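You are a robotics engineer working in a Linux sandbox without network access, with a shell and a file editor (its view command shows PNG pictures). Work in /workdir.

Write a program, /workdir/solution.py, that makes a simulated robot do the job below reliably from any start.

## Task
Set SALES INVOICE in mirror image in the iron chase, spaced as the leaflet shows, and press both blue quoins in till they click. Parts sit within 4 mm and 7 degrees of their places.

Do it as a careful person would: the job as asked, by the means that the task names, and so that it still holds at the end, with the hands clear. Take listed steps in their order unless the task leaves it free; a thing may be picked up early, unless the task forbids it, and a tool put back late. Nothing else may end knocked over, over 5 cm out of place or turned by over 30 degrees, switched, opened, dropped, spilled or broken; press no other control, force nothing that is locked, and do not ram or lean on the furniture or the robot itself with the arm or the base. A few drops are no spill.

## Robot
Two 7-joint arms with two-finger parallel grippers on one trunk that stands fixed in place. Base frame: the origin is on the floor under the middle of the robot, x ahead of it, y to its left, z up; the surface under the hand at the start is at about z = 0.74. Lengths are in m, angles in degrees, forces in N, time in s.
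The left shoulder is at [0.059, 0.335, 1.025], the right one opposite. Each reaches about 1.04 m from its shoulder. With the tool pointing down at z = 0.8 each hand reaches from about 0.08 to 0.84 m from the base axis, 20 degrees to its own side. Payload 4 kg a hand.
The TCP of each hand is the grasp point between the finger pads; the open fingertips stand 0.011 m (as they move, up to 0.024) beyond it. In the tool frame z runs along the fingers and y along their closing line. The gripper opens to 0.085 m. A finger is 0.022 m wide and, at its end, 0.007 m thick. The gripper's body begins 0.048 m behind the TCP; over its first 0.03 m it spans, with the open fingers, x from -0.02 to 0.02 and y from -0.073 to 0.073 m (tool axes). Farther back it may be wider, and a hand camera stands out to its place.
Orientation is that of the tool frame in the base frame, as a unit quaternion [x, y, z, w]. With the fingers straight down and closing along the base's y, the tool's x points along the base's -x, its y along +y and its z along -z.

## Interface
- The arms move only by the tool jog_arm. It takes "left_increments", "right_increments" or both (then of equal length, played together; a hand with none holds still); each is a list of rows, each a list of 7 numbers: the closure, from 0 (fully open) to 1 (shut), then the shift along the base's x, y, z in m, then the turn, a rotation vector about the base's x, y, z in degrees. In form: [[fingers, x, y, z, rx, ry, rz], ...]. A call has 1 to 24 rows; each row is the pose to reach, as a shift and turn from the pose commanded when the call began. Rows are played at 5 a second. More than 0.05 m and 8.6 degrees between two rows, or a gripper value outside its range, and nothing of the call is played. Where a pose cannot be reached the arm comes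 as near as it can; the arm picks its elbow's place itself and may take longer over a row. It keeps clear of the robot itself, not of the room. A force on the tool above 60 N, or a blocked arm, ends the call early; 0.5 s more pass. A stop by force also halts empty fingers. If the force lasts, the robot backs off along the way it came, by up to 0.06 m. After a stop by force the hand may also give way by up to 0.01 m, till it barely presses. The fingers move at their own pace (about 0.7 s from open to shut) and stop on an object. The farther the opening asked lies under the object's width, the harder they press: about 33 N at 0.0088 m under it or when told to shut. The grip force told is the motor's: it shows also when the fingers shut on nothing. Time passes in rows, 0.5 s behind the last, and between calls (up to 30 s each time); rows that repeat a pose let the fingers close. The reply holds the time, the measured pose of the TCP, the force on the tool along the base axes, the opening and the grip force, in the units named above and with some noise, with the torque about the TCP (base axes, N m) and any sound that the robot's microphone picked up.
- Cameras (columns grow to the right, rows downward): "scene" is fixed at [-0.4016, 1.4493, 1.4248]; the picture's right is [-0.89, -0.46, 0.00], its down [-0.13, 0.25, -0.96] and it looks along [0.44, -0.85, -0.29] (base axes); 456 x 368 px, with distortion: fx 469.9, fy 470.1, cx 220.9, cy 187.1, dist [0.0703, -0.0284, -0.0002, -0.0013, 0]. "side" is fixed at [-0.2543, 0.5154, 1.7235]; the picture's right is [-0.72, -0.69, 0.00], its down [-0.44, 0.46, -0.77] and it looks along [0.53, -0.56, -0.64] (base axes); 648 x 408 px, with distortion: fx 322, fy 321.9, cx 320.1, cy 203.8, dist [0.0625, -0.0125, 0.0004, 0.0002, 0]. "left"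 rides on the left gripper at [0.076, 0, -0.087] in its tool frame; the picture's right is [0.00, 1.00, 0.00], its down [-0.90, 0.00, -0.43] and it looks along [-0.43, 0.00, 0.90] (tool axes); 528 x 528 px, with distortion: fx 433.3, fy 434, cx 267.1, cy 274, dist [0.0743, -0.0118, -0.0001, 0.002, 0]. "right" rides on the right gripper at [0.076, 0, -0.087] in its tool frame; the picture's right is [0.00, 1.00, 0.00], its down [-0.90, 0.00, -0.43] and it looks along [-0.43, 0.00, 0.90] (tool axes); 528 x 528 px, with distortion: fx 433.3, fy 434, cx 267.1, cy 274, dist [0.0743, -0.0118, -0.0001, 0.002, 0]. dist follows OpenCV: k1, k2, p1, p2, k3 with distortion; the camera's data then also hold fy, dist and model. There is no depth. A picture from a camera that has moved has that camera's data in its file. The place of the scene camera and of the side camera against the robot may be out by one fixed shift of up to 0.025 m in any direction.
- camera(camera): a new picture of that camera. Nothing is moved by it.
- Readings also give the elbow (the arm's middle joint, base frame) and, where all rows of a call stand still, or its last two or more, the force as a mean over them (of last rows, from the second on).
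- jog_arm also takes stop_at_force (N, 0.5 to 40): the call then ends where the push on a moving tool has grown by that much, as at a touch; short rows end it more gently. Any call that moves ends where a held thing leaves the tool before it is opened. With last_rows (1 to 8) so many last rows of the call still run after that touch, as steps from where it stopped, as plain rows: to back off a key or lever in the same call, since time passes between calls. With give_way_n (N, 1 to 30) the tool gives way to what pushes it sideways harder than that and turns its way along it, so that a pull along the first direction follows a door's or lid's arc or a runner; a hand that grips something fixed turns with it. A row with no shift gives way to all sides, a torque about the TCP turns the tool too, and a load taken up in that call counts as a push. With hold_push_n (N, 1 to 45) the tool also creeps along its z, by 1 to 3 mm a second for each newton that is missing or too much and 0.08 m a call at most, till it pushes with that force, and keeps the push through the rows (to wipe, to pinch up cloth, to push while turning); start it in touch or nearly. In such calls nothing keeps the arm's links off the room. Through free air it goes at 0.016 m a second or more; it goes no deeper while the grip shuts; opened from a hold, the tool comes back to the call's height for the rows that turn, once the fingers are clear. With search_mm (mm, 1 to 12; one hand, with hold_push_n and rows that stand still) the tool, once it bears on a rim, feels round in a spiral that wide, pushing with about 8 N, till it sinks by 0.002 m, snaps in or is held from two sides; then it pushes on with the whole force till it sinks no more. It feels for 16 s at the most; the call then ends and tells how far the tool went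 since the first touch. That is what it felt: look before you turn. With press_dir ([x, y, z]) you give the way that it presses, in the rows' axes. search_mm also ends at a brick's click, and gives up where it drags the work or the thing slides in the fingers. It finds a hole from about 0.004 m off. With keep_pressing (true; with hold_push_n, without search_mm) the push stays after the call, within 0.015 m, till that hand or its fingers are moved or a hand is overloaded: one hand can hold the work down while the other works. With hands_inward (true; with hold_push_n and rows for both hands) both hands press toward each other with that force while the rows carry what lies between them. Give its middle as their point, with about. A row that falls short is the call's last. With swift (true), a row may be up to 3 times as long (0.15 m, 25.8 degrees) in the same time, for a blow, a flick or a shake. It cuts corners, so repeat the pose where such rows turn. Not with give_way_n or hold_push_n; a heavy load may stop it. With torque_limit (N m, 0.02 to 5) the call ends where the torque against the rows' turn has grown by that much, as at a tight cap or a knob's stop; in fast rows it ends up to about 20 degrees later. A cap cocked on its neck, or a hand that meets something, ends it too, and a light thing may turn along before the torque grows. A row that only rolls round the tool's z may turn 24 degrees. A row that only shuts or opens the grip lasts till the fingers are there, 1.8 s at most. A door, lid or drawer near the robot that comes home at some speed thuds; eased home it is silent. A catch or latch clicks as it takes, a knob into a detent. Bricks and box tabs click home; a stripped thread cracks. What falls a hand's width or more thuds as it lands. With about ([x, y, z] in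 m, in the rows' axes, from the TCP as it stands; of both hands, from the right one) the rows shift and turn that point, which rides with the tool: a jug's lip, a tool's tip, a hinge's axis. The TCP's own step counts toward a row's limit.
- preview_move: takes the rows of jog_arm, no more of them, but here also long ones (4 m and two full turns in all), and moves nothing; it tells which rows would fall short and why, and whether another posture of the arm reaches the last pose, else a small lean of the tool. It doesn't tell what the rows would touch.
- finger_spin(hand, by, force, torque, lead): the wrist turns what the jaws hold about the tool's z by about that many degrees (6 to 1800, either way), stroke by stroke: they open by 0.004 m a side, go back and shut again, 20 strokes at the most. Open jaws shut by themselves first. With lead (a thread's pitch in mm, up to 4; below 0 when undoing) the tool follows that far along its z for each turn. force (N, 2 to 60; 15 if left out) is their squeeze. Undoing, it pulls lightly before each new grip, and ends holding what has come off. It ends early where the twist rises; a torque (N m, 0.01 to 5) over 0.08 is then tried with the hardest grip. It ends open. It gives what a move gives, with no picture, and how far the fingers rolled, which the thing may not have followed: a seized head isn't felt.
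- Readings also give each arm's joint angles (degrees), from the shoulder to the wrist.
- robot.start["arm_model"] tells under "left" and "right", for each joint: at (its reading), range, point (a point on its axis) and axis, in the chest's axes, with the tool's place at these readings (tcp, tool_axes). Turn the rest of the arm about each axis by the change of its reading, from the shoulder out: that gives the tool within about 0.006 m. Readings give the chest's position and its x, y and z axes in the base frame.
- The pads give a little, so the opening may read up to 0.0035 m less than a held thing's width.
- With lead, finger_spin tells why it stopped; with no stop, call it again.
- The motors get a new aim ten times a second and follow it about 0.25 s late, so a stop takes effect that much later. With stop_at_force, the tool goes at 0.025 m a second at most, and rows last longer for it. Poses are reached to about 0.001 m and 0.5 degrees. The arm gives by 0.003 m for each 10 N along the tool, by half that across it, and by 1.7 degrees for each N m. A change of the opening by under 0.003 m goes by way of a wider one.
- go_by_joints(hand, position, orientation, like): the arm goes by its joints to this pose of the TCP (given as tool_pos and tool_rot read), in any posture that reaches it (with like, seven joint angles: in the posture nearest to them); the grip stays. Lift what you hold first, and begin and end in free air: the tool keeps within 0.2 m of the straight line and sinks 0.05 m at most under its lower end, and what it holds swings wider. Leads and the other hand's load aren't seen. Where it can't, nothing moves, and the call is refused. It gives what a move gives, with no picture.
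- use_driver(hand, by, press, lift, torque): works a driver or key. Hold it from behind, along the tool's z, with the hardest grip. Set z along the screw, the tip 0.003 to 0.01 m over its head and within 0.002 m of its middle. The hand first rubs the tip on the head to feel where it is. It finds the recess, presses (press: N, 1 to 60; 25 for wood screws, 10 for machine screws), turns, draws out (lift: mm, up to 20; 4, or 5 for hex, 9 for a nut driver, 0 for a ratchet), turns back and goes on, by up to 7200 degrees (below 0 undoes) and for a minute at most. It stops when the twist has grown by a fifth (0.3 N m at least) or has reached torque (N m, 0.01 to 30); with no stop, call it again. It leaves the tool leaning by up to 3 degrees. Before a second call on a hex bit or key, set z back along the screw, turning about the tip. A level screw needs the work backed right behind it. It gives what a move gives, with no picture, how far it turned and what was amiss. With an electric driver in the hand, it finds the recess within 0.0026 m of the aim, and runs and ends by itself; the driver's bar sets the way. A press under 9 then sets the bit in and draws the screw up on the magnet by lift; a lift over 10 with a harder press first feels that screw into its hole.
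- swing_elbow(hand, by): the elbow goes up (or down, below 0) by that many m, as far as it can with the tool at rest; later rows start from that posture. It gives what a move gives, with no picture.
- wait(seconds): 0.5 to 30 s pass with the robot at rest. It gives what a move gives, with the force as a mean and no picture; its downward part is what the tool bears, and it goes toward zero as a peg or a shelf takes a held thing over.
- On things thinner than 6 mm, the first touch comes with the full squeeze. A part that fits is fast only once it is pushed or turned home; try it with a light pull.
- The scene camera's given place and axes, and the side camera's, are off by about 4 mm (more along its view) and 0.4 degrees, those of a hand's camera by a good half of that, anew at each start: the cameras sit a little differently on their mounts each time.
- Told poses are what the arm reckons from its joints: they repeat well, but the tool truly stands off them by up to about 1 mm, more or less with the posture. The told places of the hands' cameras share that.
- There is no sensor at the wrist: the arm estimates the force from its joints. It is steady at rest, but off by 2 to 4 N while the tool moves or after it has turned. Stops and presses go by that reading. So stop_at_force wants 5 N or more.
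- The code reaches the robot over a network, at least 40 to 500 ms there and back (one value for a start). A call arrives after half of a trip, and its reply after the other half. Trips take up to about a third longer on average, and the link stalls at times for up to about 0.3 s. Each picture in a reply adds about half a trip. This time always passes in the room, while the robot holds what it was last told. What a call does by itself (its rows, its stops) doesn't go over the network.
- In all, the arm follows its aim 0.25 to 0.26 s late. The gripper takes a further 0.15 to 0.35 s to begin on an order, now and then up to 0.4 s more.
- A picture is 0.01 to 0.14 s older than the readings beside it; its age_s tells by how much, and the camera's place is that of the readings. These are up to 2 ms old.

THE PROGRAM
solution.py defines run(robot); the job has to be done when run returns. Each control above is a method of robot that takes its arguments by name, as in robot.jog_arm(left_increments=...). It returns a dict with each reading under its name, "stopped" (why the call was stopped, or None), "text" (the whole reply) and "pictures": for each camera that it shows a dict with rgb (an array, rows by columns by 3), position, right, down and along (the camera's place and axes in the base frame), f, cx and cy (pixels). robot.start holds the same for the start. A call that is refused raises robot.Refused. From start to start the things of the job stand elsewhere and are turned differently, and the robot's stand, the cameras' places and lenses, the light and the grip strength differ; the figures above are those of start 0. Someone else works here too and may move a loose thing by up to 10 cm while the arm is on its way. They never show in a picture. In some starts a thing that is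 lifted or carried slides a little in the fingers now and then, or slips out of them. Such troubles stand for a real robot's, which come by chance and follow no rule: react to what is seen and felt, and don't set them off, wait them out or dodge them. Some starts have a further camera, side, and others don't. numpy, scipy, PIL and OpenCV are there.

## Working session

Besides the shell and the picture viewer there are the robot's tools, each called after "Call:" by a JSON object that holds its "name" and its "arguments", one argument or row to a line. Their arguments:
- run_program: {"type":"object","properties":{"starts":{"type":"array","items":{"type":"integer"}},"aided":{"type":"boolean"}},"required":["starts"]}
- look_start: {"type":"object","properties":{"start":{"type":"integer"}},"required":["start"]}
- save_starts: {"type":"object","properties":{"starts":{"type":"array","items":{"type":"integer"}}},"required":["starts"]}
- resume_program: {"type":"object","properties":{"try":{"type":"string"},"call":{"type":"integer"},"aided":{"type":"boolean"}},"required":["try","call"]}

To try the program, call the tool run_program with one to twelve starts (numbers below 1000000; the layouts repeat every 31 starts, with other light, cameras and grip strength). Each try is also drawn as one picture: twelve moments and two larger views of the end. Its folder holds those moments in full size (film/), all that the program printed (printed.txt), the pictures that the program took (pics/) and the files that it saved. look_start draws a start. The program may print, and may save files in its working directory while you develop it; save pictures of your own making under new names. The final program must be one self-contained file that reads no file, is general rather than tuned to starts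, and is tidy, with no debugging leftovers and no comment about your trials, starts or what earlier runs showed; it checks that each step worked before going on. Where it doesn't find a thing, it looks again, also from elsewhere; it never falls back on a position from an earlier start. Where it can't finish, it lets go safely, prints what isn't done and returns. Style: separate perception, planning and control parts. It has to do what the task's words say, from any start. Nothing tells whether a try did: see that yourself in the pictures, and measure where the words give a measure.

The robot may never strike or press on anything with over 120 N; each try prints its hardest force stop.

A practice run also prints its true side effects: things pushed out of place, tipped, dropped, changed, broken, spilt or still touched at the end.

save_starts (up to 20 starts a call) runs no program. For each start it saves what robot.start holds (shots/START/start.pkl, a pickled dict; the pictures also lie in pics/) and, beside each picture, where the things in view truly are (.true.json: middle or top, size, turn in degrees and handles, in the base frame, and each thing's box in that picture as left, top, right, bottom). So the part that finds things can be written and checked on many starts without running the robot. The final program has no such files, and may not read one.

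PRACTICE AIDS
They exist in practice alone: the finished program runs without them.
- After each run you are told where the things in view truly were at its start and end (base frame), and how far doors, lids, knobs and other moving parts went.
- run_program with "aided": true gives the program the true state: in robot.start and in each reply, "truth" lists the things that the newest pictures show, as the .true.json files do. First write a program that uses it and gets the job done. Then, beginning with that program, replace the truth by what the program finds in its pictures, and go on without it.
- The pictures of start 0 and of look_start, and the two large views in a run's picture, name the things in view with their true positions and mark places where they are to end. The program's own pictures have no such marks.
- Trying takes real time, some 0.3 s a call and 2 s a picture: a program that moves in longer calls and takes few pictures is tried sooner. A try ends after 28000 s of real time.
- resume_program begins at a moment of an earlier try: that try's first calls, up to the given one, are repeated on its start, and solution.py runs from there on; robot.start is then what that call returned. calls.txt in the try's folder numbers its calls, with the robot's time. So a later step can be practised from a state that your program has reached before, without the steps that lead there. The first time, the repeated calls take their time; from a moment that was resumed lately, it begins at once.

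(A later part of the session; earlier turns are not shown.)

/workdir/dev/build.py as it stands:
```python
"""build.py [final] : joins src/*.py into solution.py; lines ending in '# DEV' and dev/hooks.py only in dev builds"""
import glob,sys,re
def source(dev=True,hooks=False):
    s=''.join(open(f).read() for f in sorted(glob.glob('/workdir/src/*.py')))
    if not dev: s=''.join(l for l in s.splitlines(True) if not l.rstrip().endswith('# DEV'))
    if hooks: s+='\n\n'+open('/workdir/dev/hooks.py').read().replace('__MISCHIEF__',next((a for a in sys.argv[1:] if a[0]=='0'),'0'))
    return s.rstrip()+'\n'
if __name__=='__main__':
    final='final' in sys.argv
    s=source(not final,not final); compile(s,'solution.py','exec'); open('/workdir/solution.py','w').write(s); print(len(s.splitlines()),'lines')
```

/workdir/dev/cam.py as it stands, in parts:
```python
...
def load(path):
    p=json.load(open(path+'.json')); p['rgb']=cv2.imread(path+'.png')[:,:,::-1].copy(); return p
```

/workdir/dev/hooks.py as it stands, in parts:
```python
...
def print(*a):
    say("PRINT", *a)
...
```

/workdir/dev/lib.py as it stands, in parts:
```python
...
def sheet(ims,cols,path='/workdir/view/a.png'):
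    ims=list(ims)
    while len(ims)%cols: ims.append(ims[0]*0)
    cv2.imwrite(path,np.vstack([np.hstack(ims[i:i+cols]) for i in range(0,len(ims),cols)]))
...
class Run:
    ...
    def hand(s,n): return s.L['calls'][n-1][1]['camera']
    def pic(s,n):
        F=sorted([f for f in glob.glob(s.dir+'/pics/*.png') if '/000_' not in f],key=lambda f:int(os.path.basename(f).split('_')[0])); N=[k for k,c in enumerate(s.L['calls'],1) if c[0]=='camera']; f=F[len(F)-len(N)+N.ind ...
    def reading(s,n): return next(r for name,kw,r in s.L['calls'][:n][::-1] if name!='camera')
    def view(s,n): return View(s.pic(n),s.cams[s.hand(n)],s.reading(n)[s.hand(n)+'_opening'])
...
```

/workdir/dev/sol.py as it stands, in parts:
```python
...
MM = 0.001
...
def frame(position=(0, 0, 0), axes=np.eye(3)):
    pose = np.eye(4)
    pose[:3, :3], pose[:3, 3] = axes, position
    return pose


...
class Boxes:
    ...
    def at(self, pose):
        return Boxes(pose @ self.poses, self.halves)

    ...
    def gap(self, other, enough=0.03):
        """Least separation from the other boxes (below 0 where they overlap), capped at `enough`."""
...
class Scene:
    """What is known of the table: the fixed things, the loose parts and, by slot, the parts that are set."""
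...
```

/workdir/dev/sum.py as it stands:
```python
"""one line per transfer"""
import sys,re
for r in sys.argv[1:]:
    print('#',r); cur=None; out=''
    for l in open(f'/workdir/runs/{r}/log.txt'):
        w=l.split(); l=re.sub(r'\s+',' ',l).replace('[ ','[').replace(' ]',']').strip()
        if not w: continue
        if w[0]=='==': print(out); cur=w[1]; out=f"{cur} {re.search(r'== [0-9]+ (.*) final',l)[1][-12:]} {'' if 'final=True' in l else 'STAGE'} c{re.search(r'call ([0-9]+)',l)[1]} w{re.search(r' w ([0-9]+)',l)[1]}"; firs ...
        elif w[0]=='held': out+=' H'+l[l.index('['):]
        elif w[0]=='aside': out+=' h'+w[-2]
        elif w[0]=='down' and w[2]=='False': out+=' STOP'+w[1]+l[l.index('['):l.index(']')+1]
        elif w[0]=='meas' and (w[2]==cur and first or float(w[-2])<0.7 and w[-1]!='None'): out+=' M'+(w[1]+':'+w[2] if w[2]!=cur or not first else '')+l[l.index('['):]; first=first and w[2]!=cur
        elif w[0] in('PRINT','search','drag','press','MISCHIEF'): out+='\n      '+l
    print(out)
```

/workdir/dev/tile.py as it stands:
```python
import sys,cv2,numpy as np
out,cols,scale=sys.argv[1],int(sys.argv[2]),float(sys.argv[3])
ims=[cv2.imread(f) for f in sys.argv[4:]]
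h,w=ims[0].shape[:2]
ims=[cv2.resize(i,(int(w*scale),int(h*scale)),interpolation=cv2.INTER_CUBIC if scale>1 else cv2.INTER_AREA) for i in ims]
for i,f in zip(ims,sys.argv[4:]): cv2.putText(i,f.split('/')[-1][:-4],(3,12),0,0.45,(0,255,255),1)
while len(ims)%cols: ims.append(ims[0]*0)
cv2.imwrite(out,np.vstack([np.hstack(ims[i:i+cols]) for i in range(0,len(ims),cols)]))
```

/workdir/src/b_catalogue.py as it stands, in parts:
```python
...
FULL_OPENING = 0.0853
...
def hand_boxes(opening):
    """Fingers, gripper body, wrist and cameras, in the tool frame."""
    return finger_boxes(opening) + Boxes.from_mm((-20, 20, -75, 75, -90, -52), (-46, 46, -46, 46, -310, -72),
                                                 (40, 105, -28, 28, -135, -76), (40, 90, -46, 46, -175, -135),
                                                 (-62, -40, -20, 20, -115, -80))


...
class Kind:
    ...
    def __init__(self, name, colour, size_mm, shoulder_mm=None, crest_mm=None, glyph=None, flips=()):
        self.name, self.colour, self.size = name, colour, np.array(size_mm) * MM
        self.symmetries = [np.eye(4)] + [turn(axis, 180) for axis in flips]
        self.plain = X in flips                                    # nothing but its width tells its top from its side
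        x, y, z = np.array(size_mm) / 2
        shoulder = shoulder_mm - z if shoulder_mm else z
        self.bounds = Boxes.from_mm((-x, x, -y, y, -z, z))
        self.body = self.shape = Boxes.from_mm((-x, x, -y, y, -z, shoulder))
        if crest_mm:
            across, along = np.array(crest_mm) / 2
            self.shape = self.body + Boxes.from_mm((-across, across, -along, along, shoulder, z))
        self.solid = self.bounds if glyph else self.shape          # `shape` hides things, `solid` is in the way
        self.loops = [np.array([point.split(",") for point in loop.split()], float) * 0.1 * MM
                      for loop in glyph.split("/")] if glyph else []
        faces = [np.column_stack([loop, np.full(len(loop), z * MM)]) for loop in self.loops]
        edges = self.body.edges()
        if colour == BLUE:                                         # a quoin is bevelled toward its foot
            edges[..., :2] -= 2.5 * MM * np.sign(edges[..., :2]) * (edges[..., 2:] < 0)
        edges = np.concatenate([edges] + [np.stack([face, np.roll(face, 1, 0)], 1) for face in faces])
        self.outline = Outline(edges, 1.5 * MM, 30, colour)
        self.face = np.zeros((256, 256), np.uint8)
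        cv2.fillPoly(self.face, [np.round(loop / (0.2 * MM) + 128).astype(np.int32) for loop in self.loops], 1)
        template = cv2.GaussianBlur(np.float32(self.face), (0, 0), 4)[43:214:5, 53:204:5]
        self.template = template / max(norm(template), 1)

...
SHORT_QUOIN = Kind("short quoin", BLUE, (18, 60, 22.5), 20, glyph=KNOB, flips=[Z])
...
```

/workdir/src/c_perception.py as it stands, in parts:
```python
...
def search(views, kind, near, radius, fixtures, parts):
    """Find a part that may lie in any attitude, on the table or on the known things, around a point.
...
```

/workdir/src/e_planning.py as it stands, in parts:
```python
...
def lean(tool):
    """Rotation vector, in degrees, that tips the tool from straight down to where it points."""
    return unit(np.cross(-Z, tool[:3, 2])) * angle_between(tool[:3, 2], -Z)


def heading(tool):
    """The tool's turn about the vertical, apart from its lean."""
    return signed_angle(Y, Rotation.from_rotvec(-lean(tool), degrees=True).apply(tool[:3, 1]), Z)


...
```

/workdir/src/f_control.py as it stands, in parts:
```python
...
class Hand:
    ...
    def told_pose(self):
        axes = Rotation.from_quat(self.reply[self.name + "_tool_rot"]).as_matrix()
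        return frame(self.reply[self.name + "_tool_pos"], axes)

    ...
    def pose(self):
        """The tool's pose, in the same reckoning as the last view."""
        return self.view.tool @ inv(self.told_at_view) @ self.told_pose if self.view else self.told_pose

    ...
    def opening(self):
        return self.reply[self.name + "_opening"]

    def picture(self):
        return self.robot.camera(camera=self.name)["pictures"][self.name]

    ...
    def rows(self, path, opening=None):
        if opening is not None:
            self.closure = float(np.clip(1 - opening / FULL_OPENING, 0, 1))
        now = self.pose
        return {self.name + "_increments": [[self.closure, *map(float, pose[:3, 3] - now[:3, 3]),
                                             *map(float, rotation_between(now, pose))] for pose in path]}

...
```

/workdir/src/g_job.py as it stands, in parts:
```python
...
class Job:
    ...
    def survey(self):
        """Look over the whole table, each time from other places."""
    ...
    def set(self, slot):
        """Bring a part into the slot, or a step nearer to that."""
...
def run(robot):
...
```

```bash
cd /workdir && sed -i 's/self.plain = X in flips        /self.plain = len(flips) == 3   /' src/b_catalogue.py && cat > dev/smoke.py <<'EOF'
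"""runs the program against a kinematic fake robot that shows the nearest logged picture"""
from lib import *
import io,contextlib
class Done(BaseException): pass
class Fake:
    class Refused(Exception): pass
    def __init__(s,run,most):
        s.r=Run(run); s.start=pickle.load(open(f'/workdir/shots/{run.split("start")[1]}/start.pkl','rb')); s.now=dict(s.start,stopped=None,text=''); s.n=0; s.most=most
        s.cams=[k for k,c in enumerate(s.r.L['calls'],1) if c[0]=='camera']; s.used=0
    def jog_arm(s,**kw):
        s.n+=1
        if s.n>s.most: raise Done
        s.now=dict(s.now); json.dumps(kw)
        for h in ('left','right'):
            if h+'_increments' in kw:
                R=np.array(kw[h+'_increments']); assert 1<=len(R)<=24 and norm(np.diff(np.vstack([np.zeros(3),R[:,1:4]]),axis=0),axis=1).max()<0.05
                s.now[h+'_tool_pos']=list(s.now[h+'_tool_pos']+R[-1,1:4]); s.now[h+'_tool_rot']=list((Rotation.from_rotvec(R[-1,4:],degrees=True)*Rotation.from_quat(s.now[h+'_tool_rot'])).as_quat())
                o=(1-R[-1,0])*FULL_OPENING; s.now[h+'_opening']=o+0.012 if o<0.0165 else o
        return s.now
    def go_by_joints(s,hand,position,orientation,like):
        json.dumps([position,orientation,like]); s.now=dict(s.now,**{hand+'_tool_pos':position,hand+'_tool_rot':orientation}); return s.now
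    def camera(s,camera):
        s.used=min((k for k in s.cams if s.r.hand(k)==camera),key=lambda k:norm(np.subtract(s.r.reading(k)[camera+'_tool_pos'],s.now[camera+'_tool_pos']))+1e-3*abs(k-s.used)+0.05*(k<=s.used))
        return {'pictures':{camera:s.r.pic(s.used)}}
try: run(Fake('011_start5',int(sys.argv[1]) if sys.argv[1:] else 45))
except Done: print('smoke ok')
EOF
cat > dev/make.sh <<'EOF'
#!/bin/bash
cd /workdir/dev && python -m pyflakes ../src/f_control.py 2>/dev/null | grep -v "undefined name"; python smoke.py 2>&1 | tail -12 && cd .. && python dev/build.py "$@"
EOF
chmod +x dev/make.sh; time dev/make.sh 0.2
```

```text
smoke ok
1799 lines
real	0m12.546s
user	0m17.485s
sys	0m0.573s
```

Call:
{"name": "run_program", "arguments": {
  "starts": [3,8,6,7],
  "aided": true
}}

```text
start 3: the program ran to its end; ended at 1098 s after 571 calls; force stops 0; side effects: none; picture: runs/013_start3/film.png
truly, at the start (base frame, m): letter s block middle [0.503, -0.013, 0.752], turned 121.0 degrees; letter a block middle [0.547, 0.041, 0.752], turned 61.0 degrees; letter l block middle [0.531, 0.276, 0.752], turned -162.0 degrees; letter e block middle [0.753, 0.206, 0.752], turned -14.0 degrees; letter s block middle [0.568, 0.157, 0.752], turned 25.0 degrees; letter i block middle [0.669, 0.357, 0.752], turned -23.0 degrees; letter n block middle [0.644, 0.015, 0.752], turned -68.0 degrees; letter v block middle [0.823, -0.195, 0.752], turned 158.0 degrees; letter o block middle [0.631, 0.082, 0.752], turned -117.0 degrees; letter i block middle [0.475, 0.247, 0.752], turned -171.0 degrees; letter c block middle [0.762, 0.089, 0.752], turned 137.0 degrees; letter e block middle [0.492, 0.091, 0.752], turned -149.0 degrees; lead spacer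 middle [0.603, -0.603, 0.749], turned -149.0 degrees; lead spacer middle [0.522, -0.133, 0.749], turned 97.0 degrees; long spacing stick middle [0.491, -0.257, 0.749], turned 52.0 degrees; long spacing stick middle [0.724, -0.513, 0.749], turned -14.0 degrees
truly, at the end (base frame, m): letter s block middle [0.732, -0.204, 0.764], turned -90.0 degrees; letter a block middle [0.732, -0.18, 0.764], turned -90.0 degrees; letter l block middle [0.732, -0.157, 0.764], turned -90.0 degrees; letter e block middle [0.685, -0.097, 0.764], turned -90.0 degrees; letter s block middle [0.732, -0.117, 0.764], turned -90.0 degrees; letter i block middle [0.685, -0.228, 0.764], turned -90.0 degrees; letter n block middle [0.685, -0.207, 0.764], turned -90.0 degrees; letter v block middle [0.685, -0.18, 0.764], turned -90.0 degrees; letter o block middle [0.685, -0.155, 0.764], turned -90.0 degrees; letter i block middle [0.685, -0.136, 0.764], turned 90.0 degrees; letter c block middle [0.685, -0.118, 0.764], turned -90.0 degrees; letter e block middle [0.732, -0.138, 0.764], turned -90.0 degrees; lead spacer middle [0.732, -0.225, 0.761], turned 90.0 degrees; lead spacer middle [0.732, -0.096, 0.761], turned -90.0 degrees; long spacing stick middle [0.757, -0.161, 0.761], turned -90.0 degrees; long spacing stick middle [0.659, -0.161, 0.761], turned -90.0 degrees
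Setback: the letter A slipped out of the fingers
Setback: the letter A slipped out of the fingers
Setback: the letter A is no longer where it was
Setback: the hand didn't get through
Setback: the red side stick slipped out of the fingers 
cpu 128 set 20 locked 2

start 8: the program ran to its end; ended at 1005 s after 525 calls; force stops 0; side effects: none; picture: runs/013_start8/film.png
truly, at the start (base frame, m): letter s block middle [0.693, 0.44, 0.752], turned -176.0 degrees; letter a block middle [0.631, 0.324, 0.752], turned 79.0 degrees; letter l block middle [0.664, 0.27, 0.752], turned 10.0 degrees; letter e block middle [0.709, 0.203, 0.752], turned -13.0 degrees; letter s block middle [0.425, 0.446, 0.752], turned 20.0 degrees; letter i block middle [0.408, 0.079, 0.752], turned -8.0 degrees; letter n block middle [0.746, 0.328, 0.752], turned 53.0 degrees; letter v block middle [0.492, 0.323, 0.752], turned 122.0 degrees; letter o block middle [0.686, 0.388, 0.752], turned -111.0 degrees; letter i block middle [0.771, 0.127, 0.752], turned -38.0 degrees; letter c block middle [0.652, 0.191, 0.752], turned 48.0 degrees; letter e block middle [0.788, 0.072, 0.752], turned 107.0 degrees; lead spacer middle [0.717, -0.268, 0.749], turned -171.0 degrees; lead spacer middle [0.421, -0.13, 0.749], turned 145.0 degrees; long spacing stick middle [0.782, -0.099, 0.749], turned -80.0 degrees; long spacing stick middle [0.63, -0.333, 0.749], turned -114.0 degrees
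truly, at the end (base frame, m): letter s block middle [0.682, 0.033, 0.764], turned -90.0 degrees; letter a block middle [0.682, -0.03, 0.764], turned -90.0 degrees; letter l block middle [0.682, -0.007, 0.764], turned -90.0 degrees; letter e block middle [0.682, 0.012, 0.764], turned -90.0 degrees; letter s block middle [0.682, -0.055, 0.764], turned -90.0 degrees; letter i block middle [0.635, 0.013, 0.764], turned 90.0 degrees; letter n block middle [0.635, -0.058, 0.764], turned 90.0 degrees; letter v block middle [0.635, -0.03, 0.764], turned -90.0 degrees; letter o block middle [0.635, -0.005, 0.764], turned 90.0 degrees; letter i block middle [0.635, -0.08, 0.764], turned -90.0 degrees; letter c block middle [0.635, 0.031, 0.764], turned -90.0 degrees; letter e block middle [0.635, 0.053, 0.764], turned -90.0 degrees; lead spacer middle [0.682, -0.076, 0.761], turned 90.0 degrees; lead spacer middle [0.682, 0.053, 0.761], turned -90.0 degrees; long spacing stick middle [0.608, -0.012, 0.761], turned -90.0 degrees; long spacing stick middle [0.707, -0.012, 0.761], turned 90.0 degrees
Setback: the letter S slipped out of the fingers
Setback: the letter I slipped out of the fingers
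Setback: the letter N slipped out of the fingers
Setback: the short quoin is no longer where it was 
cpu 126 set 20 locked 2

start 6: the program ran to its end; ended at 1173 s after 578 calls; force stops 0; side effects: none; picture: runs/013_start6/film.png
truly, at the start (base frame, m): letter s block middle [0.425, 0.332, 0.752], turned -170.0 degrees; letter a block middle [0.719, 0.154, 0.752], turned -54.0 degrees; letter l block middle [0.416, 0.119, 0.752], turned -137.0 degrees; letter e block middle [0.781, 0.146, 0.752], turned 16.0 degrees; letter s block middle [0.56, 0.151, 0.752], turned -122.0 degrees; letter i block middle [0.477, 0.397, 0.752], turned -124.0 degrees; letter n block middle [0.472, -0.06, 0.752], turned -37.0 degrees; letter v block middle [0.784, 0.055, 0.752], turned -132.0 degrees; letter o block middle [0.665, 0.32, 0.752], turned 22.0 degrees; letter i block middle [0.82, 0.404, 0.752], turned 23.0 degrees; letter c block middle [0.395, 0.045, 0.752], turned -95.0 degrees; letter e block middle [0.653, 0.08, 0.752], turned -58.0 degrees; lead spacer middle [0.52, -0.286, 0.749], turned 62.0 degrees; lead spacer middle [0.512, -0.001, 0.749], turned -113.0 degrees; long spacing stick middle [0.431, -0.195, 0.749], turned -56.0 degrees; long spacing stick middle [0.494, -0.528, 0.749], turned -71.0 degrees
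truly, at the end (base frame, m): letter s block middle [0.682, -0.104, 0.764], turned -90.0 degrees; letter a block middle [0.682, -0.08, 0.764], turned -90.0 degrees; letter l block middle [0.682, -0.057, 0.764], turned -90.0 degrees; letter e block middle [0.682, -0.038, 0.764], turned -90.0 degrees; letter s block middle [0.682, -0.017, 0.764], turned -90.0 degrees; letter i block middle [0.635, -0.036, 0.764], turned 90.0 degrees; letter n block middle [0.635, -0.107, 0.764], turned -90.0 degrees; letter v block middle [0.635, -0.08, 0.764], turned -90.0 degrees; letter o block middle [0.635, -0.055, 0.764], turned -90.0 degrees; letter i block middle [0.635, -0.129, 0.764], turned -90.0 degrees; letter c block middle [0.635, -0.018, 0.764], turned -90.0 degrees; letter e block middle [0.635, 0.003, 0.764], turned -90.0 degrees; lead spacer middle [0.682, -0.125, 0.761], turned -90.0 degrees; lead spacer middle [0.682, 0.004, 0.761], turned 90.0 degrees; long spacing stick middle [0.608, -0.061, 0.761], turned -90.0 degrees; long spacing stick middle [0.707, -0.061, 0.761], turned 90.0 degrees
ng spacing stick slipped out of the fingers
The arm keeps its posture: it found no way there; nothing moved
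Setback: the hand didn't get through
Setback: the hand didn't get through
Setback: the hand didn't get through
Setback: the hand didn't get through
Setback: the hand didn't get through
Setback: the long spacing stick slipped out of the fingers
Setback: the letter A slipped out of the fingers
Setback: the brass rule slipped out of the fingers
Setback: the letter N slipped out of the fingers 
cpu 152 set 20 locked 2

start 7: the program ran to its end; ended at 984 s after 499 calls; force stops 0; side effects: none; picture: runs/013_start7/film.png
truly, at the start (base frame, m): letter s block middle [0.634, 0.189, 0.752], turned -109.0 degrees; letter a block middle [0.776, 0.237, 0.752], turned 113.0 degrees; letter l block middle [0.478, 0.292, 0.752], turned 89.0 degrees; letter e block middle [0.468, -0.223, 0.752], turned -119.0 degrees; letter s block middle [0.477, 0.176, 0.752], turned 128.0 degrees; letter i block middle [0.773, 0.092, 0.752], turned -163.0 degrees; letter n block middle [0.435, 0.117, 0.752], turned -65.0 degrees; letter v block middle [0.569, 0.274, 0.752], turned -104.0 degrees; letter o block middle [0.875, 0.273, 0.752], turned -114.0 degrees; letter i block middle [0.536, 0.4, 0.752], turned 78.0 degrees; letter c block middle [0.724, 0.106, 0.752], turned 42.0 degrees; letter e block middle [0.523, 0.096, 0.752], turned 67.0 degrees; lead spacer middle [0.453, -0.306, 0.749], turned 18.0 degrees; lead spacer middle [0.522, -0.254, 0.749], turned -37.0 degrees; long spacing stick middle [0.379, -0.405, 0.749], turned 127.0 degrees; long spacing stick middle [0.649, -0.367, 0.749], turned -102.0 degrees
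truly, at the end (base frame, m): letter s block middle [0.682, -0.017, 0.764], turned -90.0 degrees; letter a block middle [0.682, -0.08, 0.764], turned -90.0 degrees; letter l block middle [0.682, -0.057, 0.764], turned -90.0 degrees; letter e block middle [0.682, -0.038, 0.764], turned -90.0 degrees; letter s block middle [0.682, -0.104, 0.764], turned -90.0 degrees; letter i block middle [0.635, -0.128, 0.764], turned 90.0 degrees; letter n block middle [0.635, -0.107, 0.764], turned 90.0 degrees; letter v block middle [0.635, -0.08, 0.764], turned -90.0 degrees; letter o block middle [0.635, -0.055, 0.764], turned -90.0 degrees; letter i block middle [0.635, -0.036, 0.764], turned 90.0 degrees; letter c block middle [0.635, -0.018, 0.764], turned -90.0 degrees; letter e block middle [0.635, 0.003, 0.764], turned -90.0 degrees; lead spacer middle [0.682, -0.125, 0.761], turned -90.0 degrees; lead spacer middle [0.682, 0.004, 0.761], turned 90.0 degrees; long spacing stick middle [0.609, -0.061, 0.761], turned 90.0 degrees; long spacing stick middle [0.707, -0.061, 0.761], turned 90.0 degrees
Setback: the lead spacer is no longer where it was
Setback: the lead spacer is not to be seen there
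Setback: the brass rule slipped out of the fingers
Setback: the brass rule slipped out of the fingers
Setback: the brass rule slipped out of the fingers 
cpu 132 set 20 locked 2
```

```bash
cd /workdir && cat > dev/odd.py <<'EOF'
"""only the unusual lines of sum.py"""
import sys,subprocess,re
L=subprocess.run(['python','/workdir/dev/sum.py',*sys.argv[1:]],capture_output=True,text=True).stdout.split('\n')
for i,l in enumerate(L):
    nxt=L[i+1] if i+1<len(L) else ''
    if l.startswith('#'): print(l)
    elif 'search' in l:
        if 'search' not in nxt: print(re.sub(r' M\d+:.*','',l), '| all', [re.search(r'\] ([-0-9.]+)( M|$)',x)[1] for x in L[max(0,i-5):i] if 'search' in x])
    elif any(k in l for k in ('PRINT','MISCHIEF','STAGE','STOP')) and not ('slipped' in l and 'MISCHIEF' in L[i-1]): print(l[:130].replace('PRINT Setback: ',''))
EOF
python dev/odd.py 013_start3 013_start8 013_start6 013_start7; grep -c drag runs/013*/log.txt
```

```text
# 013_start3
      MISCHIEF 121 letter A 50 [568. 17. 828.]
      search 132 letter A 4 [439. 125.6 753.6] [1.0, 0.0, -0.01] 1.2 | all ['0.8', '0.99', '1.13']
5 tter A right STAGE c133 w23 H[-0.1 -0.6 -0. -0.9] 0.93
5 tter A right STAGE c143 w34 H[-0.8 -0. 0. -0.2] 0.77
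      MISCHIEF 160 letter A 50 [577. -19. 828.]
      search 171 letter A 4 [538.8 65.3 751.8] [0.01, 0.0, -1.0] 1.56 | all ['1.49', '1.55', '1.55']
5 tter A right STAGE c172 w26 H[-0.5 0.1 1.9 2.5] 1.0
5 tter A right STAGE c182 w26 H[4.9 0.5 1.2 5.3] 0.7 STOP188[0.5 0.1 35.9]
      the letter A is no longer where it was
      search 205 letter A 3 [221.6 244.5 818.4] [-1.0, 0.0, 0.0] 0.01 | all ['0.0', '0.0', '0.0', '0.0']
      the hand didn't get through
8 s rule right STAGE c266 w12 H[-1.6 -1.2 4.3 1.] 0.48
10 etter C left STAGE c317 w23 H[0.6 0.1 0.6 -0.3] 0.94
      MISCHIEF 455 red side stick 0 [464. -390. 825.]
      search 466 red side stick 4 [484.8 -373.1 748.6] [-1.0, 0.01, 0.0] 1.97 | all ['2.07', '1.94', '1.92']
17  stick right STAGE c467 w18 H[0.5 0. -0.4 -0.1] 1.0
17  stick right STAGE c477 w16 H[0.4 0.2 -1.3 -0.2] 1.0
18  quoin right STAGE c503 w18 H[-1.2 -1.7 1.7 -0.1] 0.55 STOP510[-0.3 -0.4 2.9]
# 013_start8
      MISCHIEF 135 letter S 50 [562. 179. 828.]
      search 145 letter S 4 [580.9 226.3 751.] [1.0, 0.0, 0.0] 1.6 | all ['1.71', '1.62', '1.64']
6 etter S left STAGE c146 w34 H[0.7 0.4 1.3 2.9] 0.86
      MISCHIEF 248 letter I 0 [599. 24. 828.]
      search 259 letter I 4 [592.8 21.6 769.] [0.0, -1.0, 0.0] 1.22 | all ['0.98', '1.14', '1.06']
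11 etter I left STAGE c260 w13 H[-1. 0. 3.5 5.5] 0.68 M271:0[0.6 1.1] 0.2 0.65 1.0
11 etter I left STAGE c272 w13 H[-7.8 0.2 -0.2 -2.1] 0.77
      MISCHIEF 343 letter N 0 [699. 168. 827.]
      search 353 letter N 4 [661.2 169.4 751.6] [0.0, 0.0, 1.0] 1.84 | all ['1.66', '1.76', '1.82']
18  quoin right STAGE c439 w18 H[1.8 -0.2 -2.3 -0.1] 0.64
      the short quoin is no longer where it was
      search 473 short quoin 4 [470.4 47.8 749.3] [-1.0, 0.0, -0.02] 1.17 | all ['1.32', '1.28', '1.25']
19  quoin right STAGE c475 w60 H[2.9 -0. -0.9 4.2] 0.61
# 013_start6
      MISCHIEF 32 long spacing stick 50 [574. -347. 825.]
      search 43 long spacing stick 4 [568.4 -307.4 748.4] [-1.0, 0.0, 0.01] 1.57 | all ['1.14', '1.54', '1.43']
0  stick right STAGE c44 w18
      PRINT The arm keeps its posture: it found no way there; nothing moved
      the hand didn't get through H[1.3 0.2 -1.7 0.6] 1.0 STOP53[0. 0.3 0.8]
      the hand didn't get through
      the hand didn't get through
      the hand didn't get through
      the hand didn't get through
0 g stick left STAGE c67 w16 H[0.4 -0.2 -1.4 0.1] 1.0
      MISCHIEF 84 long spacing stick 0 [649. -15. 825.]
      search 96 long spacing stick 4 [649.2 -20.7 771.9] [0.01, 0.14, 0.99] 1.7 | all ['1.65', '1.62', '1.63']
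0  stick right STAGE c97 w16 H[0.6 0.1 -1.3 -0.] 0.89
      MISCHIEF 195 letter A 0 [697. 37. 827.]
      search 206 letter A 4 [690.9 99.1 751.6] [0.0, 0.0, -1.0] 1.56 | all ['1.57', '1.56', '1.54']
5 etter A left STAGE c207 w34 H[0.3 -0. 0.1 0.1] 0.79
5 tter A right STAGE c218 w34 H[0.4 -0.2 0.4 4.4] 0.81
      MISCHIEF 291 brass rule 0 [632. -88. 826.]
      search 302 brass rule 4 [627. -88.9 764.] [0.0, -0.0, 1.0] 1.62 | all ['1.49', '1.49', '1.47']
8 s rule right STAGE c303 w12 H[0.2 0.1 -0.3 -0.4] 0.89
      MISCHIEF 415 letter N 0 [588. -91. 827.]
      search 426 letter N 4 [598.3 -89.7 769.1] [-0.01, 1.0, 0.0] 1.1 | all ['1.19', '1.24', '1.12']
14 tter N right STAGE c427 w23 H[0.1 1. -0.5 -0.7] 0.97 M439:8[1.5 0.4] 0.3 0.61 1.0
14 tter N right STAGE c442 w28 H[1.5 -0. -2.4 2.5] 0.91 STOP448[-0.6 0.3 3.3]
# 013_start7
5 etter A left STAGE c105 w26 H[-0.5 -0. -0.1 -0.6] 0.91
      the lead spacer is no longer where it was
      search 170 lead spacer 4 [781. -474.5 759.6] [0.59, 0.8, 0.09] -0.04 | all ['0.61', '0.63', '0.2', '0.0', '-0.2']
      the lead spacer is not to be seen there
      MISCHIEF 192 brass rule 0 [708. -151. 827.]
      search 203 brass rule 4 [710.1 -141.1 776.8] [-0.95, 0.0, 0.33] 1.89 | all ['2.01', '1.95', '1.9']
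8 s rule right STAGE c204 w23
      MISCHIEF 209 brass rule 0 [489. -65. 829.]
      search 220 brass rule 4 [468.9 -81.5 746.3] [1.0, 0.0, 0.0] 1.98 | all ['2.0', '1.86', '1.96']
8 s rule right STAGE c225 w23 H[-1.5 -0.2 1.4 -0.3] 0.49
8 s rule right STAGE c235 w12 H[1. 0.1 1.1 0.] 0.99
      MISCHIEF 251 brass rule 0 [621. -55. 826.]
      search 262 brass rule 4 [620.8 -56.1 771.4] [-0.04, -0.1, 0.99] 1.63 | all ['1.55', '1.47', '1.51']
8 s rule right STAGE c264 w12 H[0.8 -0.1 -0.4 -0.6] 1.0
runs/013_start3/log.txt:5
runs/013_start6/log.txt:2
runs/013_start7/log.txt:3
runs/013_start8/log.txt:5
```

```bash
cd /workdir && grep -A7 "call 182 " runs/013_start3/log.txt | cut -c1-200; grep -A22 "call 44 " runs/013_start6/log.txt | cut -c1-220; grep -B1 -A3 -E "== (18|19)" runs/013_start8/log.txt | grep -E "==|PRINT" | cut -c1-150; cd dev; cat > calls.py <<'EOF'
from lib import *
r=Run(sys.argv[1])
for i,(n,kw,rep) in list(enumerate(r.L['calls'],1))[int(sys.argv[2])-1:int(sys.argv[3])]:
    h=kw.get('hand') or kw.get('camera') or list(kw)[0].split('_')[0]
    if n=='camera': print(i,'cam',h); continue
    T=frame(rep[h+'_tool_pos'],Rotation.from_quat(rep[h+'_tool_rot']).as_matrix())
    print(i,n[:3],h[0],len(kw.get(h+'_increments',[])),(T[:3,3]/MM).round().astype(int),round(heading(T)),lean(T)[:2].round().astype(int),np.round(rep[h+'_joint angles']).astype(int),round(rep[h+'_opening']/MM),(rep['stopped'] or '')[:50])
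EOF
python calls.py 013_start6 44 68; python calls.py 013_start3 183 196;  python tile.py ../view/a.png 4 0.4 ../runs/013_start3/o187* ../runs/013_start7/o1[56]*search*
```

```text
== 5 letter A right final=False at [440.   0. 757.] yaw -89.7 head -180 lean [  0. -45.   0.] w 26.8 cost 0.7 call 182 t 371.1
   down 183 True [ 1.  -0.2 -0.5] [  54   51  -16  123  107   54 -165]
   grip d 0.4
   held 187 [4.9 0.5 1.2 5.3] 0.7
   down 188 False [ 0.5  0.1 35.9] [ 24  86 -44  20  13 117 -43]
PRINT Setback: the letter A is no longer where it was
   search 195 letter A 1 [568.9  14.3 757. ] [0.0, 1.0, 0.0] 0.0
   search 198 letter A 1 [312.5 -28.5 751.6] [0.0, 0.0, -1.0] 0.0
== 0 long spacing stick right final=False at [ 568.4 -307.4  748.4] yaw 147.5 head 57 lean [ 38. -24.   0.] w 18.7 cost 2.0 call 44 t 98.9
   down 45 True [ 0.   0.9 -0.3] [-44  57 -29 110 -60  25 -37]
   grip d 0.5
PRINT The arm keeps its posture: it found no way there; nothing moved
PRINT Setback: the hand didn't get through
   held 52 [ 1.3  0.2 -1.7  0.6] 1.0
   ! 53 jog_arm stopped in row 8 (right hand): the force on the tool changed by as much as was asked; the commanded pose now lies on the row's line, as far along as the tool got
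   down 53 False [0.  0.3 0.8] [ -19   62  -61  110 -148  -15 -135]
PRINT Setback: the hand didn't get through
PRINT Setback: the hand didn't get through
PRINT Setback: the hand didn't get through
PRINT Setback: the hand didn't get through
== 0 long spacing stick left final=False at [460.   30.  814.5] yaw 90.2 head -180 lean [-0. 35.  0.] w 16.7 cost 3.0 call 67 t 158.8
   down 68 True [ 0.5 -0.1  0.3] [ 28  64   4  49 -18 100 -23]
   grip d 0.0
   held 72 [ 0.4 -0.2 -1.4  0.1] 1.0
   down 73 True [-0.3  0.   2.2] [-38  71 -46 108 -25  26 127]
== 0 long spacing stick right final=True at [480.  118.5 749.3] yaw -0.0 head -90 lean [ 0. -0.  0.] w 16.7 cost 0.0 call 79 t 183.6
   down 80 True [ 0.4 -0.6 -0.4] [ 38  58 -18  66  18  58  32]
   grip d 0.0
MISCHIEF 84 long spacing stick 0 [649. -15. 825.]
PRINT Setback: the long spacing stick slipped out of the fingers
   chase 88 [ 0.6  0.4 -0.4 -0.3] 0.9 485.0
== 18 long quoin right final=False at [ 894.8 -322.3  751.2] yaw 54.0 head -38 lean [ -4. -22.   0.] w 18.0 cost 8.0 call 439 t 840.5
== 18 long quoin right final=True at [462.  -60.4 751.2] yaw -0.3 head -90 lean [ 0. -0.  0.] w 18.0 cost 0.0 call 450 t 860.4
== 19 short quoin right final=False at [470.4  47.8 749.3] yaw 116.5 head -64 lean [42. 21. -0.] w 60.0 cost 0.7 call 475 t 920.8
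== 19 short quoin right final=True at [460.2  -1.6 751.2] yaw 89.4 head 179 lean [ 0. -0.  0.] w 18.0 cost 0.0 call 486 t 941.2
44 jog r 17 [ 559 -324  816] 57 [ 38 -24] [-43  48 -26 111 -57  30 -46] 59 
45 jog r 9 [ 561 -322  766] 57 [ 38 -24] [-44  57 -29 110 -60  25 -37] 31 
46 jog r 3 [ 560 -322  766] 57 [ 38 -24] [-45  57 -29 110 -60  25 -37] 19 
47 jog r 3 [ 560 -322  817] 57 [ 38 -24] [-43  49 -27 111 -57  30 -45] 19 
48 jog r 24 [476 -66 864] -115 [ 11 -39] [  72   32   39  133 -176   16 -163] 19 
49 jog r 11 [472 -55 866] -123 [  9 -40] [  78   34   43  132 -176   13 -174] 19 
50 jog r 7 [430 -83 979] -123 [  9 -40] [ 115   17   80  132 -174   -8 -169] 19 
51 jog r 10 [462  11 882] -90 [45  0] [ -23   59  -68  109 -150  -21 -135] 19 
52 cam right
53 jog r 8 [462  12 832] -90 [44  0] [ -19   62  -61  110 -148  -15 -135] 19 stopped in row 8 (right hand): the force on the to
54 jog r 3 [462  12 832] -90 [44  0] [ -19   62  -61  110 -148  -15 -135] 31 
55 jog r 1 [462  12 847] -90 [44  0] [ -20   60  -62  110 -148  -17 -136] 31 
56 jog r 4 [462  12 882] -90 [44  0] [ -22   58  -67  109 -151  -21 -136] 60 
57 jog r 18 [465  15 901] -138 [21 19] [   3   50  -43   77 -175  -66 -175] 60 
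58 jog r 5 [454   4 923] -137 [21 19] [   2   47  -45   79 -176  -67 -175] 60 
59 jog r 9 [455   4 922] -137 [21 19] [   2   47  -45   79 -176  -67 -175] 60 
60 jog r 4 [442 -10 943] -136 [21 19] [  -2   45  -48   81 -176  -68 -175] 60 
61 jog r 9 [444 -10 942] -136 [21 19] [  -2   45  -48   81 -176  -68 -175] 60 
62 jog r 4 [425 -28 960] -136 [20 19] [  -6   43  -52   84 -175  -69 -176] 60 
63 jog r 9 [426 -28 959] -136 [21 19] [  -6   43  -52   84 -175  -69 -176] 60 
64 jog r 3 [395 -57 976] -135 [20 19] [ -13   39  -58   90 -175  -68 -176] 60 
65 go_ r 0 [ 458 -495 1000] -90 [0 0] [-40  21 -24  91   9  70 104] 60 
66 jog r 4 [ 459 -494  899] -90 [-1  0] [-38  28 -22 102  14  53 100] 60 
67 jog l 17 [478  28 883] -180 [ 0 35] [ 28  61   4  47 -18 105 -25] 60 
68 jog l 9 [477  29 836] 180 [ 0 35] [ 28  64   4  49 -18 100 -23] 28 
183 jog r 9 [426  -1 771] -180 [  0 -45] [  54   51  -16  123  107   54 -165] 39 
184 jog r 3 [426  -2 771] -180 [  0 -45] [  54   51  -16  123  107   54 -165] 27 
185 jog r 3 [426  -2 821] -180 [  0 -45] [  53   42  -17  123  100   51 -156] 27 
186 jog r 16 [455  30 815] -180 [ 0 45] [ 22  82 -49  28  18 112 -46] 27 
187 cam right
188 jog r 8 [455  30 804] -180 [ 0 48] [ 24  86 -44  20  13 117 -43] 27 
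189 jog r 3 [455  30 804] -179 [ 0 48] [ 24  86 -44  20  13 117 -43] 39 
190 jog r 1 [454  30 818] -180 [ 0 48] [ 25  83 -31  22   2 117 -41] 39 
191 jog r 4 [457  30 838] 180 [ 1 48] [ 24  81 -40  23   8 117 -44] 60 
192 jog r 9 [440  28 826] -179 [0 0] [ 25  46 -31  87  28  54 -64] 60 
193 cam right
194 jog r 5 [439  30 960] -180 [0 0] [ 24  37 -35  77  22  72 -60] 60 
195 cam right
196 jog r 24 [390   0 949] 0 [  9 -15] [  0  40 -78 107  60  63  81] 60 
```

View /workdir/view/a.png

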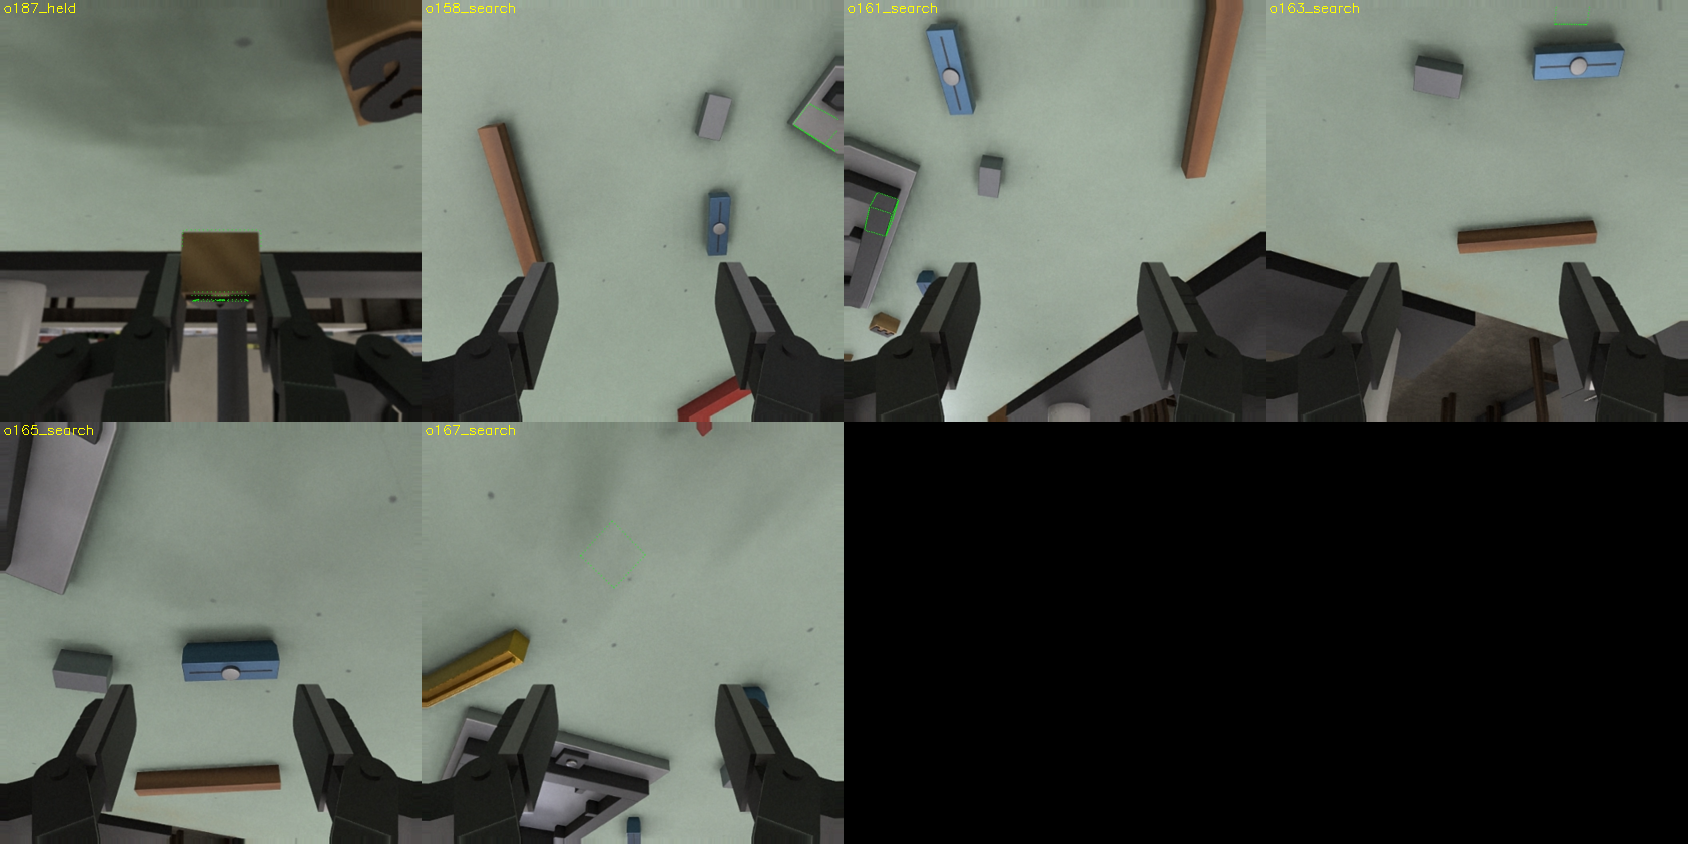

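```bash
cd /workdir/dev; cat > see.py <<'EOF'
"""see.py run x y [from to]: crops of all pictures that show a point (mm)"""
from lib import *
r=Run(sys.argv[1]); P=np.array([[float(sys.argv[2])*MM,float(sys.argv[3])*MM,0.755]]); a,b=map(int,sys.argv[4:6] or (0,9999)); ims=[]
for n in [k for k,c in enumerate(r.L['calls'],1) if c[0]=='camera' and a<=k<=b]:
    p=r.pic(n); d=np.array([p['right'],p['down'],p['along']])@(P[0]-p['position']); u,w=d[:2]/d[2]*p['f']+(p['cx'],p['cy'])
    if d[2]>0 and 10<u<518 and 10<w<400:
        h=int(min(260,0.06*p['f']/d[2])); im=cv2.resize(cv2.getRectSubPix(p['rgb'][...,::-1].copy(),(2*h,2*h),(u,w)),(200,200)); cv2.putText(im,str(n),(4,14),0,0.5,(0,255,255)); ims.append(im)
print(len(ims)); sheet([ims[i] for i in sorted(set(np.linspace(0,len(ims)-1,16).astype(int)))],min(8,len(ims)))
EOF
python see.py 013_start8 470 48 0 475
```

```text
17
```

View /workdir/view/a.png

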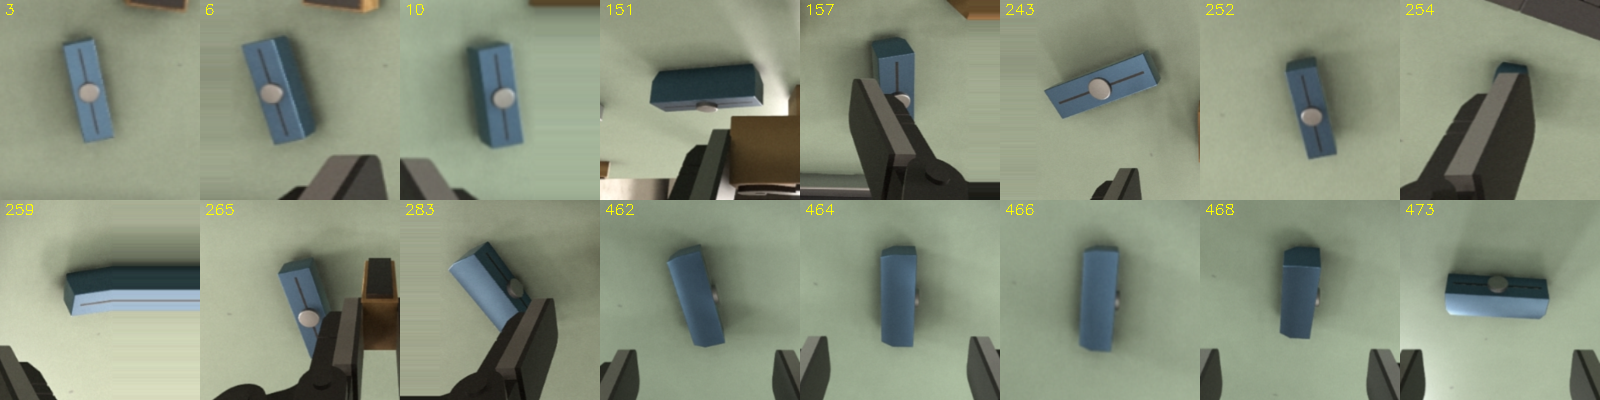

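```bash
cd /workdir/dev; cat > tmp.py <<'EOF'
from lib import *
r=Run('013_start8'); N=[k for k,c in enumerate(r.L['calls'],1) if c[0]=='camera'][:12]
sc=Scene(); sc.survey([r.view(n) for n in N]); q=[p for p in sc.loose if p.kind is SHORT_QUOIN][0]; print(q.pose[:3,3])
for i,(n,kw,rep) in list(enumerate(r.L['calls'],1))[263:283]:
    if n=='camera': continue
    h=list(kw)[0].split('_')[0]; T=frame(rep[h+'_tool_pos'],Rotation.from_quat(rep[h+'_tool_rot']).as_matrix()); B=hand_boxes(rep[h+'_opening']).at(T)
    g=[B[k:k+1].gap(q.shape,0.1)/MM for k in range(len(B))]
    print(i,(T[:3,3]/MM).round(),round(heading(T)),lean(T)[:2].round(),round(rep[h+'_opening']/MM),np.argmin(g),round(min(g),1),rep[h+'_ft_force'])
EOF
python tmp.py
```

```text
[0.46210395 0.04210121 0.75125   ]
264 [501.   0. 839.] 180 [ 0. -0.] 13 1 52.5 [-0.1, 0.6, 1.2]
266 [504.   0. 794.] -180 [0. 5.] 13 2 21.0 [0.3, -0.2, -0.3]
267 [504.   0. 795.] -180 [0. 5.] 25 0 19.1 [-0.6, -0.5, -0.4]
268 [504.  -1. 810.] -180 [0. 5.] 25 0 30.8 [0.8, -1.4, -1.1]
269 [504.  -1. 845.] -180 [0. 5.] 60 0 63.8 [0.3, -0.5, -1.5]
270 [642.   2. 846.] -180 [0. 1.] 60 0 100.0 [-0.4, -1.7, -0.7]
272 [514.   1. 827.] -180 [-1. 35.] 60 0 45.1 [1.8, 0.3, -0.4]
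273 [513.   1. 774.] 180 [ 0. 35.] 25 2 13.7 [0.9, -0.4, 0.4]
274 [513.   1. 774.] 180 [ 0. 35.] 13 2 19.7 [0.5, -1.0, -0.3]
275 [513.   1. 824.] 180 [ 0. 35.] 13 0 37.4 [-0.4, -1.2, -1.2]
276 [481. -29. 812.] -180 [  1. -55.] 13 4 46.8 [-3.9, -1.2, 0.2]
278 [485. -30. 768.] -180 [  0. -57.] 13 6 12.4 [-1.0, -0.6, -0.1]
279 [485. -30. 769.] -180 [  0. -57.] 25 6 6.7 [-0.8, -0.2, 0.3]
280 [484. -29. 783.] -180 [  0. -57.] 25 6 20.3 [-1.1, -1.3, 0.1]
281 [484. -29. 819.] -180 [  0. -57.] 60 0 41.3 [-1.0, -0.3, -0.8]
282 [499. -31. 827.] -179 [0. 0.] 60 0 45.8 [1.5, -0.6, -0.2]
```

```bash
cd /workdir/dev; cat > tmp.py <<'EOF'
from lib import *
r=Run('013_start8')
for n in (265,271,277,283,464): print(n,[(t['name'][-9:],t['centre']) for t in r.L['calls'][n-1][2].get('truth') if not t['name'].startswith('letter')])
# how things were displaced in all aided runs: letters, spacers, sticks that moved without being gripped
for d in sorted(glob.glob('/workdir/runs/01[013]*')):
    r=Run(os.path.basename(d)); 
    for l in r.L['text']:
        if 'no longer' in l: print(os.path.basename(d),l); break
EOF
python tmp.py; ls ../runs/013_start8/film; python see.py 010_start0 629 -20 225 256
```

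```text
265 [('ad spacer', [0.682, -0.076, 0.761]), ('ad spacer', [0.682, 0.053, 0.761]), ('ing stick', [0.782, -0.099, 0.749]), ('ing stick', [0.707, -0.013, 0.761])]
271 [('ad spacer', [0.682, -0.076, 0.761]), ('ad spacer', [0.682, 0.053, 0.761]), ('ing stick', [0.782, -0.099, 0.749]), ('ing stick', [0.707, -0.013, 0.761])]
277 [('ad spacer', [0.682, -0.076, 0.761]), ('ad spacer', [0.682, 0.053, 0.761]), ('ing stick', [0.782, -0.099, 0.749]), ('ing stick', [0.707, -0.013, 0.761])]
283 [('ad spacer', [0.682, -0.076, 0.761]), ('ad spacer', [0.682, 0.053, 0.761]), ('ing stick', [0.782, -0.099, 0.749]), ('ing stick', [0.707, -0.013, 0.761])]
464 [('ad spacer', [0.682, -0.076, 0.761]), ('ad spacer', [0.682, 0.053, 0.761]), ('ing stick', [0.608, -0.012, 0.761]), ('ing stick', [0.707, -0.012, 0.761])]
011_start3 PRINT Setback: the long spacing stick is no longer where it was
011_start4 PRINT Setback: the long quoin is no longer where it was
013_start3 PRINT Setback: the letter A is no longer where it was
013_start7 PRINT Setback: the lead spacer is no longer where it was
013_start8 PRINT Setback: the short quoin is no longer where it was
00_0s.png
01_46s.png
02_70s.png
03_115s.png
04_162s.png
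05_229s.png
06_304s.png
07_425s.png
08_602s.png
09_789s.png
10_877s.png
11_1005s.png
7
```

View /workdir/view/a.png

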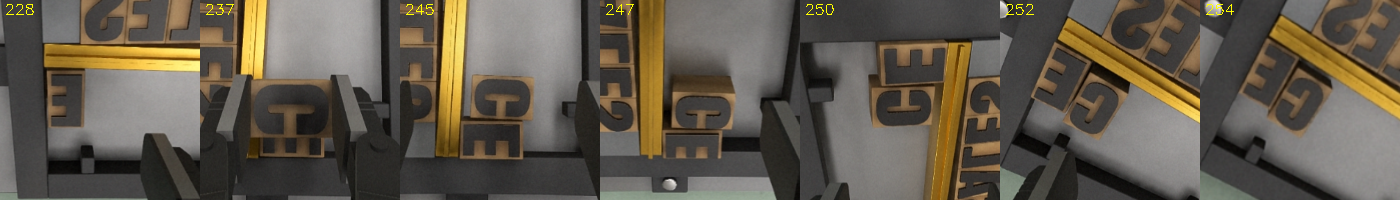

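```bash
cd /workdir/dev; cat > tmp.py <<'EOF'
from lib import *
r=Run('013_start8'); C=[(n,kw) for n,kw,_ in r.L['calls'][271:281] if n!='camera']
open('/workdir/solution.py','w').write(f'''
import cv2,numpy as np
C={C!r}
def run(robot):
    ims=[]
    def shot():
        row=[]
        for c in ('scene','side'):
            try: p=robot.camera(camera=c)['pictures'][c]
            except Exception: continue
            d=np.array([p['right'],p['down'],p['along']])@(np.array([.47,.02,.77])-p['position']); u,w=d[:2]/d[2]*p['f']+(p['cx'],p['cy']); h=int(0.1*p['f']/d[2])
            row.append(cv2.resize(cv2.getRectSubPix(p['rgb'][...,::-1].copy(),(2*h,2*h),(u,w)),(180,180),interpolation=cv2.INTER_CUBIC))
        ims.append(np.vstack(row))
    shot()
    for n,kw in C: robot.jog_arm(**kw); shot()
    cv2.imwrite('strip.png',np.hstack(ims))
''')
EOF
python tmp.py; sed -n 270,274p ../runs/013_start8/calls.txt | cut -c1-100
```

```text
270 525.8 s jog_arm
271 525.9 s camera
272 528.7 s jog_arm
273 531.6 s jog_arm
274 533.2 s jog_arm
```

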